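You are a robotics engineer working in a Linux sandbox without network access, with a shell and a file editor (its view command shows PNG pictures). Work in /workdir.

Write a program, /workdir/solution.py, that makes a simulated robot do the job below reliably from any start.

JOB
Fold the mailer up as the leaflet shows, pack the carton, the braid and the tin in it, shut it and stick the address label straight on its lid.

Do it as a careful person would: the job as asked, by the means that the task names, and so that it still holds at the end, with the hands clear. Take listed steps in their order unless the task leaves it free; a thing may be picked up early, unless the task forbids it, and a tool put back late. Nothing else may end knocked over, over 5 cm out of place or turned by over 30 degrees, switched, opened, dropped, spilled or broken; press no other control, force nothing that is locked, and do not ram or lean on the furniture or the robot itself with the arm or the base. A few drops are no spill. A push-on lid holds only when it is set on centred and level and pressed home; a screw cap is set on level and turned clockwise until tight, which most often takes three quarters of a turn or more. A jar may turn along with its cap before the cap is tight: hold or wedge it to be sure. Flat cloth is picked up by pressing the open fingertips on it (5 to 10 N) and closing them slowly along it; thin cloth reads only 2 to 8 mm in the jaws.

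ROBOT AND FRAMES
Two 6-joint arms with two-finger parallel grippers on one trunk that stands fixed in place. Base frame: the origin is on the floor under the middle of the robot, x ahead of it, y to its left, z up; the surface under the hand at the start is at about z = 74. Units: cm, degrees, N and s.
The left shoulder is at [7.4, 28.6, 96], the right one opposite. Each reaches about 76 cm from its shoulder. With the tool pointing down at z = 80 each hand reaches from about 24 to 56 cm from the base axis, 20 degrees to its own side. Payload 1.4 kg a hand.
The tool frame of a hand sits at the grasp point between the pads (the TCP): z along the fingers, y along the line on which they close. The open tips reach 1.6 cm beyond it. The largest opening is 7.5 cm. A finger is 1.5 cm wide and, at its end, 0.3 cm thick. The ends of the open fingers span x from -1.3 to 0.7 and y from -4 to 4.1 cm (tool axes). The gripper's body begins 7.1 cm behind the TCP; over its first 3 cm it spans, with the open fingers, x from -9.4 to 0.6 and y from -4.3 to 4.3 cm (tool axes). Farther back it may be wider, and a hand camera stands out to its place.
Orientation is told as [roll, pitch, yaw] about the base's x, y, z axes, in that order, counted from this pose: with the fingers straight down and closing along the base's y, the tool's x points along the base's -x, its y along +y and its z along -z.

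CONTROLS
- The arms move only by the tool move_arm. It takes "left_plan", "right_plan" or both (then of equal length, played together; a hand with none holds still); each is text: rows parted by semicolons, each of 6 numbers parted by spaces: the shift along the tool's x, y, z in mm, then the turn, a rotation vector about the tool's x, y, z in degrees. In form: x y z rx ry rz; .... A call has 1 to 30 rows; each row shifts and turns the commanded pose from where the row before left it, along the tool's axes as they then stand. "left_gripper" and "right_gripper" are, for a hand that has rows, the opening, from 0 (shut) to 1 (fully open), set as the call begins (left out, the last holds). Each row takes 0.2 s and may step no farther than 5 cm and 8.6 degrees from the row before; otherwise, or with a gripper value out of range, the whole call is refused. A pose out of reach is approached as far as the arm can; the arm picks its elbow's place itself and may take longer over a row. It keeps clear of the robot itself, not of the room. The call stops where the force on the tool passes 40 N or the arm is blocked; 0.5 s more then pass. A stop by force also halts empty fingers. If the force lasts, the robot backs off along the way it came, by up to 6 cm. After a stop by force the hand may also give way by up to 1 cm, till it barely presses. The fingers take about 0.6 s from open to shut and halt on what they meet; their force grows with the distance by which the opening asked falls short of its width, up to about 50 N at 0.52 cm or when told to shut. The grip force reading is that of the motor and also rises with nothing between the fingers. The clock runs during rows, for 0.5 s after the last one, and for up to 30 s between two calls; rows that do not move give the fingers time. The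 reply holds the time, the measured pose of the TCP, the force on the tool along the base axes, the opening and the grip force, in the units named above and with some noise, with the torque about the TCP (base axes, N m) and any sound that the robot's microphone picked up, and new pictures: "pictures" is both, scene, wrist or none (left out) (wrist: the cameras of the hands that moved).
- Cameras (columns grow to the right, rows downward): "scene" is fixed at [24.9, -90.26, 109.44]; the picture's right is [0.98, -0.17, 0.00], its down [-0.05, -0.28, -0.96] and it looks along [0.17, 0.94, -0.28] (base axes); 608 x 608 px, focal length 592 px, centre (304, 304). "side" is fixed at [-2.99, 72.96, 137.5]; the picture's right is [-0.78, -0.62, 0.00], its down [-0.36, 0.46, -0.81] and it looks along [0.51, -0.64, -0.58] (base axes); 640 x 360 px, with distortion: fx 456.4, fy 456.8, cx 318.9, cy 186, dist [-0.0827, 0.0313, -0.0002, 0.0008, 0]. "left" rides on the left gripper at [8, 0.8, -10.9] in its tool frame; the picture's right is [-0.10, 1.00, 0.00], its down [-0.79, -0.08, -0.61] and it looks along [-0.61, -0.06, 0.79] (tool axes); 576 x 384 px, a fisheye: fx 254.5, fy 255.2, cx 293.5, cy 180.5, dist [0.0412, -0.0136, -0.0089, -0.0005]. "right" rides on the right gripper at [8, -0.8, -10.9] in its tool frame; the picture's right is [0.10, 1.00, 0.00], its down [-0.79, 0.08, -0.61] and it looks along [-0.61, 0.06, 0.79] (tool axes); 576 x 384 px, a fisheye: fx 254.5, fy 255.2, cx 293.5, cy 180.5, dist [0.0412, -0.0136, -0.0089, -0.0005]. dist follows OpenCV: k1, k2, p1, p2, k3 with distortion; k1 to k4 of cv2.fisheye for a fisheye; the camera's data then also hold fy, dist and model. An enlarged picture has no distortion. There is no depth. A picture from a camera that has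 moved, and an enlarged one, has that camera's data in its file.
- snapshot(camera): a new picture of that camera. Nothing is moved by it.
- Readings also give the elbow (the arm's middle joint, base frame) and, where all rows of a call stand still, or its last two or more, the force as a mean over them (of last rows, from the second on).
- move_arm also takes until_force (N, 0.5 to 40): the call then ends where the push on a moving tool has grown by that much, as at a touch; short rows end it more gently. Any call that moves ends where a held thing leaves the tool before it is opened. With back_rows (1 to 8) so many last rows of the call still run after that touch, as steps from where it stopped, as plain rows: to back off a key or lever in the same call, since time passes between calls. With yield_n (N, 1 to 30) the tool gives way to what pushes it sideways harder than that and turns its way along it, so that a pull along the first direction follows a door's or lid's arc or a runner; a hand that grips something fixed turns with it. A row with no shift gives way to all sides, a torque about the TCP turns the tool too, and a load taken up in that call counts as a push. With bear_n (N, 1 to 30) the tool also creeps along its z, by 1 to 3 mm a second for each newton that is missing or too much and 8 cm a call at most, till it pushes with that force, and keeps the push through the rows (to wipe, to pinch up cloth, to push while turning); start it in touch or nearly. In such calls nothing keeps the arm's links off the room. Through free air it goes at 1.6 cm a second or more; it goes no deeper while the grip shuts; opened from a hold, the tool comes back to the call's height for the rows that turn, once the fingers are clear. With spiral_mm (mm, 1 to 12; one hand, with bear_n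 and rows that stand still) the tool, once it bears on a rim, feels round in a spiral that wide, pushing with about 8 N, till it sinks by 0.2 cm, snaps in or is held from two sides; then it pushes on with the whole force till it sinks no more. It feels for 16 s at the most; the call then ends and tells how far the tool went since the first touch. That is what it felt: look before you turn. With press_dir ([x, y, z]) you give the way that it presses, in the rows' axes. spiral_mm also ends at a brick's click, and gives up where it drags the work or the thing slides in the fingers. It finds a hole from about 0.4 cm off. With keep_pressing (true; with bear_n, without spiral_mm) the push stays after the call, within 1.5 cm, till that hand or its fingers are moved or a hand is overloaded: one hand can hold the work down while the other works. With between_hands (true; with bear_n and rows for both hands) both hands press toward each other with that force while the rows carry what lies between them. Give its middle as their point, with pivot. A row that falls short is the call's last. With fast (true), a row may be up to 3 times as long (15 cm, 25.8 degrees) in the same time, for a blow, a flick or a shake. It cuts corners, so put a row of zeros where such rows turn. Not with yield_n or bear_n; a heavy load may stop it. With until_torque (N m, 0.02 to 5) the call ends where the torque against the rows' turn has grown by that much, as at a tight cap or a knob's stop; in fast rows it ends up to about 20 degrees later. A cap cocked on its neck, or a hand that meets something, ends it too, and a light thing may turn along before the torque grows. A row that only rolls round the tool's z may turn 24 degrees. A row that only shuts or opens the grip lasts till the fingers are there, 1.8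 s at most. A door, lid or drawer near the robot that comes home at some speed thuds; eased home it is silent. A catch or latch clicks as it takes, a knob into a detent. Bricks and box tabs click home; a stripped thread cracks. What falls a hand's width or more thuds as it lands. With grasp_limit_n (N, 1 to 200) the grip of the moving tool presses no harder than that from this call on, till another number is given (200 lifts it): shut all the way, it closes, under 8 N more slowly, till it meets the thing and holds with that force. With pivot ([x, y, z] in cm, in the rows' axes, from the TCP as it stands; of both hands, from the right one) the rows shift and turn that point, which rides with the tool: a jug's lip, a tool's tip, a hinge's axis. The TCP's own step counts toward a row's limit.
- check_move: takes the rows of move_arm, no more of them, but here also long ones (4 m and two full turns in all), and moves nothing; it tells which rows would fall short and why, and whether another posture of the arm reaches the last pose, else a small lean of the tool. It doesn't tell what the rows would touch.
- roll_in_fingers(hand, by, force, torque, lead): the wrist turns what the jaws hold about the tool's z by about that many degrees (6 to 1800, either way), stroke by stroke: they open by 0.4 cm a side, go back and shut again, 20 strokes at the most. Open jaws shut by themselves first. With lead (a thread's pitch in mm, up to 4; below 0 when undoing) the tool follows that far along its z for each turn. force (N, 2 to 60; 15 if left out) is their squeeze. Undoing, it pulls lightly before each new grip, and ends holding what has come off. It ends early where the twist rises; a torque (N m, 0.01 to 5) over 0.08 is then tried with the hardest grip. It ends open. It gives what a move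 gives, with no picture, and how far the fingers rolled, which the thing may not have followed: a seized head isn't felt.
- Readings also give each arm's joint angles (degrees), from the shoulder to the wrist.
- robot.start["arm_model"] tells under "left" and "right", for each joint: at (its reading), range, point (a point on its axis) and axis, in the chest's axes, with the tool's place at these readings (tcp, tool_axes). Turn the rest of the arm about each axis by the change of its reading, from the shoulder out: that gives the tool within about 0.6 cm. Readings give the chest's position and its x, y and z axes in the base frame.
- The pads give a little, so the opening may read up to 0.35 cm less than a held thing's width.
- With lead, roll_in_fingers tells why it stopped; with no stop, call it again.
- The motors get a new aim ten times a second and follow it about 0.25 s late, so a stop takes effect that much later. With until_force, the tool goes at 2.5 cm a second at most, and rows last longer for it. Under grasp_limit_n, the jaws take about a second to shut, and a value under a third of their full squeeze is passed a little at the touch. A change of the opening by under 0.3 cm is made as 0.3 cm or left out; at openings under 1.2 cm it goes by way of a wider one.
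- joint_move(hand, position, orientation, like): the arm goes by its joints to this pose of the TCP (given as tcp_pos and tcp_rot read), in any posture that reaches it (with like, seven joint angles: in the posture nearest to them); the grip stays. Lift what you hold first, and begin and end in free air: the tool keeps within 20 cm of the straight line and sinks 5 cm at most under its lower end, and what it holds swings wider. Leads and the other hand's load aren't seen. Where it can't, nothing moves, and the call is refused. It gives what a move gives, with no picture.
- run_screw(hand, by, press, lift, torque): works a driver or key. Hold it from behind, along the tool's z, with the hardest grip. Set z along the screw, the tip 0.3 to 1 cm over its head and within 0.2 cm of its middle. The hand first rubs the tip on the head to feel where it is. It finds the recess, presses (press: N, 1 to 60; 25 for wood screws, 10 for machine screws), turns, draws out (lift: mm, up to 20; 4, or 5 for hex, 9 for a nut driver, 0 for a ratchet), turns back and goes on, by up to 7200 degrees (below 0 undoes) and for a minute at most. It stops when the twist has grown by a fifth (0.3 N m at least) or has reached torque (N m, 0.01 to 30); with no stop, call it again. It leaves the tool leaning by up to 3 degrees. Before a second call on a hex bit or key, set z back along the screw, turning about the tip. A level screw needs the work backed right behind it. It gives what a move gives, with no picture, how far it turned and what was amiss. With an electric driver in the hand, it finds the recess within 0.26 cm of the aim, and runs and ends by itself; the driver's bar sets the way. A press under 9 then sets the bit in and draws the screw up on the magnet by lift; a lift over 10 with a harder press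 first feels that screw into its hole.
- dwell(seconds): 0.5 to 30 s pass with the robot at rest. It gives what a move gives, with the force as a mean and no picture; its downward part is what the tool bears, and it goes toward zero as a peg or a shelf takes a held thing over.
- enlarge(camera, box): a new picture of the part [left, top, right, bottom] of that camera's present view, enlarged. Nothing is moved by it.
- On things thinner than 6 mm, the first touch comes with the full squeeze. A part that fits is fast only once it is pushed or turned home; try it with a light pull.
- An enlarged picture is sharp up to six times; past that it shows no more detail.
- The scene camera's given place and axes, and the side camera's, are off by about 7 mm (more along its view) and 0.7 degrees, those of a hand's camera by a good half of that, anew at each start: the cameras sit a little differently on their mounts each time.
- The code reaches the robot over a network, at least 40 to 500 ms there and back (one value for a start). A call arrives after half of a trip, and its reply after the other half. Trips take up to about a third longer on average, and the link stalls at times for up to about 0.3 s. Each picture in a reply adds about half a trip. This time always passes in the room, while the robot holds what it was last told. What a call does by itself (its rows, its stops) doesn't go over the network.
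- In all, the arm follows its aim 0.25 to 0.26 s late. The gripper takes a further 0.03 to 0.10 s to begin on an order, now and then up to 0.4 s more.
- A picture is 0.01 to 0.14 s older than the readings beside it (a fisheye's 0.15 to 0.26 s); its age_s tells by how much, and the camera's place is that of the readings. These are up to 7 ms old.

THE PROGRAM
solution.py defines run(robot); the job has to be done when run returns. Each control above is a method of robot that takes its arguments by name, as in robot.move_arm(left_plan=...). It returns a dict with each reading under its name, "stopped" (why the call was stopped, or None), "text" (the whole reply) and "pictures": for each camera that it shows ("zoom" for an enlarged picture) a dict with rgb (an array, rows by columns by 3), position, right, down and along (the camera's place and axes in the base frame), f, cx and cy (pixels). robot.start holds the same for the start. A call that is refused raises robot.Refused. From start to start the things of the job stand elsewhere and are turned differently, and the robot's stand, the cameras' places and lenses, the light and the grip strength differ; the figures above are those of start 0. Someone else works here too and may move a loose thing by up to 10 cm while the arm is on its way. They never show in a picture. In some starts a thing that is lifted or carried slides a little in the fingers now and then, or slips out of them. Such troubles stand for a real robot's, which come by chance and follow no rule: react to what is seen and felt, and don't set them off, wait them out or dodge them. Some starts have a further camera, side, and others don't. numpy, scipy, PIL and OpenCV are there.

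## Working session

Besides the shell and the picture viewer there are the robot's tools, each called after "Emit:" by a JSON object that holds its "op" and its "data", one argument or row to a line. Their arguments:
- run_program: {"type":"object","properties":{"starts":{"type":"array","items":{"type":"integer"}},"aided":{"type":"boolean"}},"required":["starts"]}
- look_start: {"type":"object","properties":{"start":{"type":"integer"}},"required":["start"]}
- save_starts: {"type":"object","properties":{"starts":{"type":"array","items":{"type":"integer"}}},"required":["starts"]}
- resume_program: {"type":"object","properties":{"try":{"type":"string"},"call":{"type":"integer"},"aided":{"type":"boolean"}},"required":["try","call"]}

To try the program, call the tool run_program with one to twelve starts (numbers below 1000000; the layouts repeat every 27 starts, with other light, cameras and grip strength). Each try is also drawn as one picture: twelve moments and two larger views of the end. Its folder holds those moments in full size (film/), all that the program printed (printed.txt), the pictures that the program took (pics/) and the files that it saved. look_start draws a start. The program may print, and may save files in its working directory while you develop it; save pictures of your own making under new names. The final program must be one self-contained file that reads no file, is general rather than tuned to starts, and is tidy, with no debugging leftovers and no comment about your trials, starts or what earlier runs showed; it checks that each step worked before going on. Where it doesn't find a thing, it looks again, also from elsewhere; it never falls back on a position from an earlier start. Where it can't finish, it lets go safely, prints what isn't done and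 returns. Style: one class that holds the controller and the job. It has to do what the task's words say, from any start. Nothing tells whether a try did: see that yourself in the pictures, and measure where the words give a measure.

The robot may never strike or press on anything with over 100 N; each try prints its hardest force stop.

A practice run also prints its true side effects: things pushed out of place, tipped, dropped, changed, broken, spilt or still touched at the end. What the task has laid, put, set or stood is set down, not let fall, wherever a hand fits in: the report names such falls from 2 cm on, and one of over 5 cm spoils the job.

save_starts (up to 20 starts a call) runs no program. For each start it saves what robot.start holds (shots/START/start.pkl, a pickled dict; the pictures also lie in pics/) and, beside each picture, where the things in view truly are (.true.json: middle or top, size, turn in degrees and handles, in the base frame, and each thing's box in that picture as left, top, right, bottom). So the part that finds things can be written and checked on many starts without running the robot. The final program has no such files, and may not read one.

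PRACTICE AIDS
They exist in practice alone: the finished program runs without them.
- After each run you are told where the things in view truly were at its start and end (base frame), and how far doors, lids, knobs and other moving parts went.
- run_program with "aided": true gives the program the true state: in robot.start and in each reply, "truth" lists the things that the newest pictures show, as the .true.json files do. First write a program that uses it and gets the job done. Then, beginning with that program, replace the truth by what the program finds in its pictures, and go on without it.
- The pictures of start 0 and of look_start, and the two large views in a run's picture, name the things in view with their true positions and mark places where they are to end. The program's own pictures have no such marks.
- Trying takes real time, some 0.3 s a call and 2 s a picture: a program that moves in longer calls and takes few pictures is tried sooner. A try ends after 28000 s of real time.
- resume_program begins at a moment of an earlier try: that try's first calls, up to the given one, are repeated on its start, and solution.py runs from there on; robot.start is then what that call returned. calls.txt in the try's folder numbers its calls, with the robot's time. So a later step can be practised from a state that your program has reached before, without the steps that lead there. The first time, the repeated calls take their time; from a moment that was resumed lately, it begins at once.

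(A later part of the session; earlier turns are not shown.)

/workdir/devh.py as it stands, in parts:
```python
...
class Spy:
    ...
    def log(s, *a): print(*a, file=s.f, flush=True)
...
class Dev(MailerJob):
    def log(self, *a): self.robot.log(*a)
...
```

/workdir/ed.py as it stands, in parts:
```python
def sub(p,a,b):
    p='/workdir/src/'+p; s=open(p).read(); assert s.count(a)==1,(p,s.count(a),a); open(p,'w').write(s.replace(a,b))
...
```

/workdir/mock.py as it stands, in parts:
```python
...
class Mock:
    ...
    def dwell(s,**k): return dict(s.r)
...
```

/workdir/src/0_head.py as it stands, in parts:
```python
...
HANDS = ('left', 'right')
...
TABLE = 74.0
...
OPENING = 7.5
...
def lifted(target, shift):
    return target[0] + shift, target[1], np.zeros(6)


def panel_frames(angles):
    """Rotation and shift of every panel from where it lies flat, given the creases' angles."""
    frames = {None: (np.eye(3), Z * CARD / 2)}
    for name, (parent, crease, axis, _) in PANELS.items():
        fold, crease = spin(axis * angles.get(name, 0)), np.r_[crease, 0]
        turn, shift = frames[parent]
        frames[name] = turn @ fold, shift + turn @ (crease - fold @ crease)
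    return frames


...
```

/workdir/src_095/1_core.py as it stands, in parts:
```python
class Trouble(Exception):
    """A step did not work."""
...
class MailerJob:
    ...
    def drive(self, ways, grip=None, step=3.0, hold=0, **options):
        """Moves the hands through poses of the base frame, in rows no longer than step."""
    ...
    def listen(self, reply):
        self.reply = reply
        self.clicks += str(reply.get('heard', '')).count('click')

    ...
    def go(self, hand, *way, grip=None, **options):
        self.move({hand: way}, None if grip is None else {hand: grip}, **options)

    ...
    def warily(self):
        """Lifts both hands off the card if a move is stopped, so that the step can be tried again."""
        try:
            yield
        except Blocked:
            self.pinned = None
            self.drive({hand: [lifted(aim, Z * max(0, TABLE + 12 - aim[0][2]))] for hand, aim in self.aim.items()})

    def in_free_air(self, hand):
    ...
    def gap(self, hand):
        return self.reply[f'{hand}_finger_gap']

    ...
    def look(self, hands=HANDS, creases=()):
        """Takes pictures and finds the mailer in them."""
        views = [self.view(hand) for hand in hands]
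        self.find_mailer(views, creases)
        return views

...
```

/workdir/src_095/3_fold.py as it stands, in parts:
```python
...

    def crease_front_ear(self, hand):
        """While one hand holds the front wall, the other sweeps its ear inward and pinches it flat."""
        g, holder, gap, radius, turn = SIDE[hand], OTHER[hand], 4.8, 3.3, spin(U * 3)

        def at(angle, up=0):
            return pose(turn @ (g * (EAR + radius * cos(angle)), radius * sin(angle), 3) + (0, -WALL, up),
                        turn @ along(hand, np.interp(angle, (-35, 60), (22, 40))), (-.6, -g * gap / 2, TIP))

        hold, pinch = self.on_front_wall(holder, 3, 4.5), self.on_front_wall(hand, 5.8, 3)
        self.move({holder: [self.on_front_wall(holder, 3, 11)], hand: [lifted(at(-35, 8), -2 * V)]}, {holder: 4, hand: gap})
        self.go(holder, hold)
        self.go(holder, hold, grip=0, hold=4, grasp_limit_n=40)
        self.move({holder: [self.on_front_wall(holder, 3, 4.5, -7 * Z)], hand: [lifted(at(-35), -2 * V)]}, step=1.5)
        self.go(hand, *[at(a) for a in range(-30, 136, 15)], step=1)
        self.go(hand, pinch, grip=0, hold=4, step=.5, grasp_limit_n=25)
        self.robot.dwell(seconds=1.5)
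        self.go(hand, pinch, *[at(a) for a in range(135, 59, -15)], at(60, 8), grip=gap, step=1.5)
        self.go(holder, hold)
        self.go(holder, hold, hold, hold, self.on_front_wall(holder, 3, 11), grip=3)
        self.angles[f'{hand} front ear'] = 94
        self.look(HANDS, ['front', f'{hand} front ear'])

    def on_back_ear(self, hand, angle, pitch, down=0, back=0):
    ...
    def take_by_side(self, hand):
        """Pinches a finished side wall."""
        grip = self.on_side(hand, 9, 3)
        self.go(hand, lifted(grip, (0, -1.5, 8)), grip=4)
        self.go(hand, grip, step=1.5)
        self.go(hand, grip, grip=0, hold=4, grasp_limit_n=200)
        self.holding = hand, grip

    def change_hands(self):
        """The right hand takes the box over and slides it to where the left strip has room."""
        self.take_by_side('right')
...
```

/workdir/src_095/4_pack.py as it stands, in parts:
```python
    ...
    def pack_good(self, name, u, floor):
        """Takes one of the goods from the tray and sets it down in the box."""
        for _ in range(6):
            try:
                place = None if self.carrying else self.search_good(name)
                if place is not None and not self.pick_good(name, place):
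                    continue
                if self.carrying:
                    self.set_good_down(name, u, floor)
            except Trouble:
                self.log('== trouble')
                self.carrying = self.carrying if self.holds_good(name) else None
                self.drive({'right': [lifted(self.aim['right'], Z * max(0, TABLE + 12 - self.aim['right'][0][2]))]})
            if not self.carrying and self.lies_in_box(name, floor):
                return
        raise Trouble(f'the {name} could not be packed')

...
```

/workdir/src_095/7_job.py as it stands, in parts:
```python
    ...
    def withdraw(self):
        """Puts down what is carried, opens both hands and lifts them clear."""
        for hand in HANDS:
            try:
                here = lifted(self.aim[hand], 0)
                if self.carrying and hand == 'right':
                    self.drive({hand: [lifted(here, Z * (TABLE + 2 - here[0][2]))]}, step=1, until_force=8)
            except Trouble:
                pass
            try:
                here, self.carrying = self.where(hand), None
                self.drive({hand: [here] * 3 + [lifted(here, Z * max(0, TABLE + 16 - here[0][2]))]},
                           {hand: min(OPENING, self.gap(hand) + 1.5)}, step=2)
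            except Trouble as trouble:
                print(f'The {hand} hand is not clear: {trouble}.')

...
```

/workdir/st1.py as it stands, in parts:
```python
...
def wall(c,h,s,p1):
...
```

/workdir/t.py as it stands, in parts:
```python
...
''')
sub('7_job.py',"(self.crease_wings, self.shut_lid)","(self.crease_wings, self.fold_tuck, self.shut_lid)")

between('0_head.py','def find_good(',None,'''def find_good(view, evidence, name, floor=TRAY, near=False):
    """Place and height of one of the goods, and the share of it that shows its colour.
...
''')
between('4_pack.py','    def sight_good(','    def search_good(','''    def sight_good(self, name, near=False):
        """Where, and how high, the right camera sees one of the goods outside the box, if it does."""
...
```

```bash
cd /workdir; export OMP_NUM_THREADS=1 OPENBLAS_NUM_THREADS=1; python3 - <<'P'
from ed import *
sub('1_core.py','''        """Lifts both hands off the card if a move is stopped, so that the step can be tried again."""
        try:
            yield
        except Blocked:
            self.pinned = None
            self.drive({hand: [lifted(aim, Z * max(0, TABLE + 12 - aim[0][2]))] for hand, aim in self.aim.items()})
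''','''        """Frees both hands from the card if a move is stopped, so that the step can be tried again."""
        try:
            yield
        except Blocked:
            self.pinned = None
            self.drive({hand: [lifted(aim, 0)] * 3 + [raised_to(aim, 12)] for hand, aim in self.aim.items()},
                       {hand: max(2.5, min(OPENING, self.gap(hand))) for hand in HANDS})
''')
sub('0_head.py','''def panel_frames(angles):''','''def raised_to(target, height):
    """A pose of the base frame, lifted if need be to this height over the table."""
    return lifted(target, Z * max(0, TABLE + height - target[0][2]))


def panel_frames(angles):''')
sub('4_pack.py',"[lifted(self.aim['right'], Z * max(0, TABLE + 12 - self.aim['right'][0][2]))]","[raised_to(self.aim['right'], 12)]")
sub('7_job.py',"[lifted(here, Z * max(0, TABLE + 16 - here[0][2]))]","[raised_to(here, 16)]")
sub('3_fold.py','''    def crease_front_ear(self, hand):
        """While one hand holds the front wall, the other sweeps its ear inward and pinches it flat."""''','''    def fold_front_ear(self, hand):
        """Sweeps a front ear inward and pinches it flat while the other hand holds the wall; tells if it was caught."""''')
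sub('3_fold.py','''        self.robot.dwell(seconds=1.5)
''','''        self.listen(self.robot.dwell(seconds=1.5))
        caught = self.gap(hand) > .37
        self.log('== pinch', self.gap(hand))
''')
sub('3_fold.py','''        self.angles[f'{hand} front ear'] = 94
        self.look(HANDS, ['front', f'{hand} front ear'])
''','''        return caught

    def crease_front_ear(self, hand):
        """Creases a front ear so that it springs back square to the front wall."""
        name = f'{hand} front ear'
        for _ in range(3):
            with self.warily():
                if self.fold_front_ear(hand):
                    self.angles[name] = 94
            self.look(HANDS, ['front', name])
            if self.angles[name] > 60:
                return
        raise Trouble(f'the {name} would not fold')
''')
sub('3_fold.py','''        self.go(hand, grip, grip=0, hold=4, grasp_limit_n=200)
        self.holding = hand, grip
''','''        self.go(hand, grip, grip=0, hold=4, grasp_limit_n=200)
        if self.gap(hand) < .5:
            raise Trouble(f'the {hand} side wall was missed')
        self.holding = hand, grip
''')
P
awk 'length>120 {print FILENAME":"FNR": "$0}' src/*.py | grep -v "self.log"
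```

```text
src/0_head.py:442:     mask = cv2.morphologyEx(cv2.dilate(mask, np.ones((17, 17))) & (blue + dark > plain), cv2.MORPH_OPEN, np.ones((3, 3)))
src/0_head.py:454:     """The place (x, y, yaw) at which a rectangle best covers a top view's evidence, and its share of a perfect match."""
src/0_head.py:458:                                      [np.int32(8 * (rectangle(size + more) @ spin(Z * yaw)[:2, :2].T / step + half)[:, ::-1])],
src/0_head.py:552:     place = max((first + climb(lambda x: score(first + x, floor), [.4, .4, turn]) for first in (rough, rough + 18 * turn * Z)),
src/1_core.py:116:                 outside = [-cv2.pointPolygonTest(np.float32(self.feeder), tuple(centre[:2]), True) for centre in centres]
src/1_core.py:142:         tilt = self.least_pitch(hand, lambda tilt: [pose(point, spin(lean * tilt) @ axes)], [*range(0, 61, 5), -10, -20], place)
src/1_core.py:180:             self.listen(self.robot.move_arm(**{f'{hand}_plan': plan[0] for hand, plan in plans.items()}, **grips, **options))
src/1_core.py:217:         self.drive({hand: [self.to_base(target, place) for target in way] for hand, way in ways.items()}, grip, **options)
src/1_core.py:385:                 self.drive({hand: [lifted(station[hand], shift)] for hand in HANDS}, {hand: OPENING for hand in HANDS}, step=4)
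src/2_drag.py:44:         places = np.stack(np.meshgrid(x + np.arange(-.5, 2.1, .5), np.arange(-16, 16.1, .5), np.arange(-100, -79, 2.5)), -1)
src/2_drag.py:57:         cost = 10 * (crowding.sum(1) + lagging[:, :7].sum(1)) + np.abs(detours) @ [1, 1, 6] + 5 * np.maximum(0, 33 - vias[:, 0])
src/3_fold.py:116:         self.move({holder: [self.on_front_wall(holder, 3, 11)], hand: [lifted(at(-35, 8), -2 * V)]}, {holder: 4, hand: gap})
src/3_fold.py:163:         self.move({hand: [pose((SIDE[hand] * 14, -4, 16), along(hand)), pose((SIDE[hand] * 13, 0, 15), across(hand, 0, 10))]
src/3_fold.py:172:             self.go(hand, *[self.on_back_ear(hand, a, first + a - angle, 3) for a in np.linspace(angle, until, 5)], step=1)
src/3_fold.py:240:         self.go(hand, *[self.on_side(hand, *place, gap) for place in ((4.5, 5.5, 5), (4.3, 3, 0), (4.3, 1.6, 0))], step=1)
src/3_fold.py:323:                     'left': [self.to_base(self.aside('left', place=place), place) for place in places]}, step=1.5, hold=2)
src/4_pack.py:5:         """The place near the present one that keeps an outline clear and leaves enough leeway in the poses, and its cost."""
src/4_pack.py:6:         places = np.stack(np.meshgrid(np.arange(36, 47, 1.5), np.arange(-14, 13, 2), np.arange(-112, -83, 4)), -1).reshape(-1, 3)
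src/4_pack.py:51:             pitch = self.least_pitch('right', lambda p: [at(p)], np.arange(np.clip(2 * (reach - 28), -25, 0), 46, 5), place)
src/4_pack.py:70:             return min(6, self.leeway('right', [self.on_good(0, 0, z) for z in (0, 4)], place)) - .01 * np.linalg.norm(spin_of(turn))
src/5_lid.py:33:         right = [self.on_tuck(0, off=3), self.on_tuck(70), self.on_tuck(125, 60), self.on_good(3, 0, 2), self.on_good(-3, 0, 9)]
src/5_lid.py:55:             self.go(hand, *[self.pinch_lid(hand)] * 3, self.pinch_lid(hand, 2, 1.5), self.pinch_lid(hand, 4, 4.5), grip=5.5)
src/5_lid.py:65:         self.go('left', *[self.pinch_lid('left', .6)] * 3, self.pinch_lid('left', 2, 1.5), self.pinch_lid('left', 4.5, 4.5), grip=4)
src/5_lid.py:72:         """Brings the lid part way down and folds the tuck in behind the front wall; the left hand still holds the lid."""
src/5_lid.py:74:             return self.to_base(self.pinch_lid('left', 0, 0, -4 * Z - .8 * np.minimum(against, (0, 9, 0)), lid=lid), place)
src/5_lid.py:81:             for stage, step in (([(a, 44) for a in np.linspace(10, 125, 12)], 1), ([(125, a) for a in (48, 52, 56, 60)], .7)):
src/5_lid.py:83:                             'left': [holder(state[1], self.on_tuck(*state)[2][:3]) for state in stage]}, step=step, hold=1)
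src/5_lid.py:105:             self.go('right', self.on_top(90), self.on_top(70, 0, 1), self.on_top(50, 0, 3), lifted(self.on_top(50, 0, 3), (5, 0, 3)))
src/6_label.py:27:         return [pose(point, axes) for point in (low + 4 * back + 5 * Z, low + 3.5 * back, low, tip, tip + 2 * Z, tip + 8 * Z)]
src/6_label.py:33:                 for point in ((0, -.95, 7.5), (0, -.95, 5.1), (0, -2.15, 3.3), (0, -2.65, 1.1), (0, -5.55, 1.3), (-6, -5.8, 7))]
src/6_label.py:39:             leeway, tilt = max((min(2.5, self.leeway('left', self.picking(turn, tilt, side)[1::2], label)), tilt) for tilt in (45, 38, 30))
src/6_label.py:59:         pitches = {hand: max(self.least_pitch(hand, lambda p: [leaning(hand, p), leaning(hand, p, 4, 8)], range(10, 51, 5), place)
src/6_label.py:89:         (out, askew), share = find_held_label(self.view('right'), tcp + TIP * tool[:, 2], frame_of(self.place)[1] @ spin(-47 * U))
src/6_label.py:109:             way += [self.dab(u, v, top + up, push) for up, push in ((.8, 0), (0, 0), (0, 6), (0, 6), (0, 6), (0, 0), (.8, 0))]
```

```bash
cd /workdir; wc -l src/*.py; awk 'length>120 {print FILENAME": "FNR": "length}' src/*.py; cat final.sh
```

```text
   560 src/0_head.py
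   418 src/1_core.py
   127 src/2_drag.py
   324 src/3_fold.py
   144 src/4_pack.py
   113 src/5_lid.py
   134 src/6_label.py
    47 src/7_job.py
     4 src/9_tail.py
  1871 total
src/0_head.py: 442: 121
src/0_head.py: 454: 121
src/0_head.py: 458: 127
src/0_head.py: 552: 127
src/1_core.py: 116: 121
src/1_core.py: 142: 128
src/1_core.py: 180: 125
src/1_core.py: 217: 122
src/1_core.py: 385: 127
src/2_drag.py: 44: 124
src/2_drag.py: 57: 128
src/3_fold.py: 116: 124
src/3_fold.py: 163: 124
src/3_fold.py: 172: 123
src/3_fold.py: 240: 122
src/3_fold.py: 323: 122
src/4_pack.py: 5: 125
src/4_pack.py: 6: 129
src/4_pack.py: 51: 124
src/4_pack.py: 70: 133
src/5_lid.py: 33: 128
src/5_lid.py: 55: 124
src/5_lid.py: 65: 132
src/5_lid.py: 72: 122
src/5_lid.py: 74: 123
src/5_lid.py: 81: 126
src/5_lid.py: 83: 123
src/5_lid.py: 105: 133
src/6_label.py: 27: 126
src/6_label.py: 33: 128
src/6_label.py: 39: 139
src/6_label.py: 59: 130
src/6_label.py: 89: 130
src/6_label.py: 109: 126
#!/bin/bash
# builds the self-contained program (no dev calls) -> solution.py
cd /workdir; cat src/[0-9]_*.py | grep -vE '^\s*self\.(peek|zoom|zoomb|zoomh|log)\(.*\)$' > solution.py
python3 -c "import solution"; grep -nE 'self\.(peek|zoom|log)' solution.py; python3 -m pyflakes solution.py 2>/dev/null; wc -l solution.py
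```

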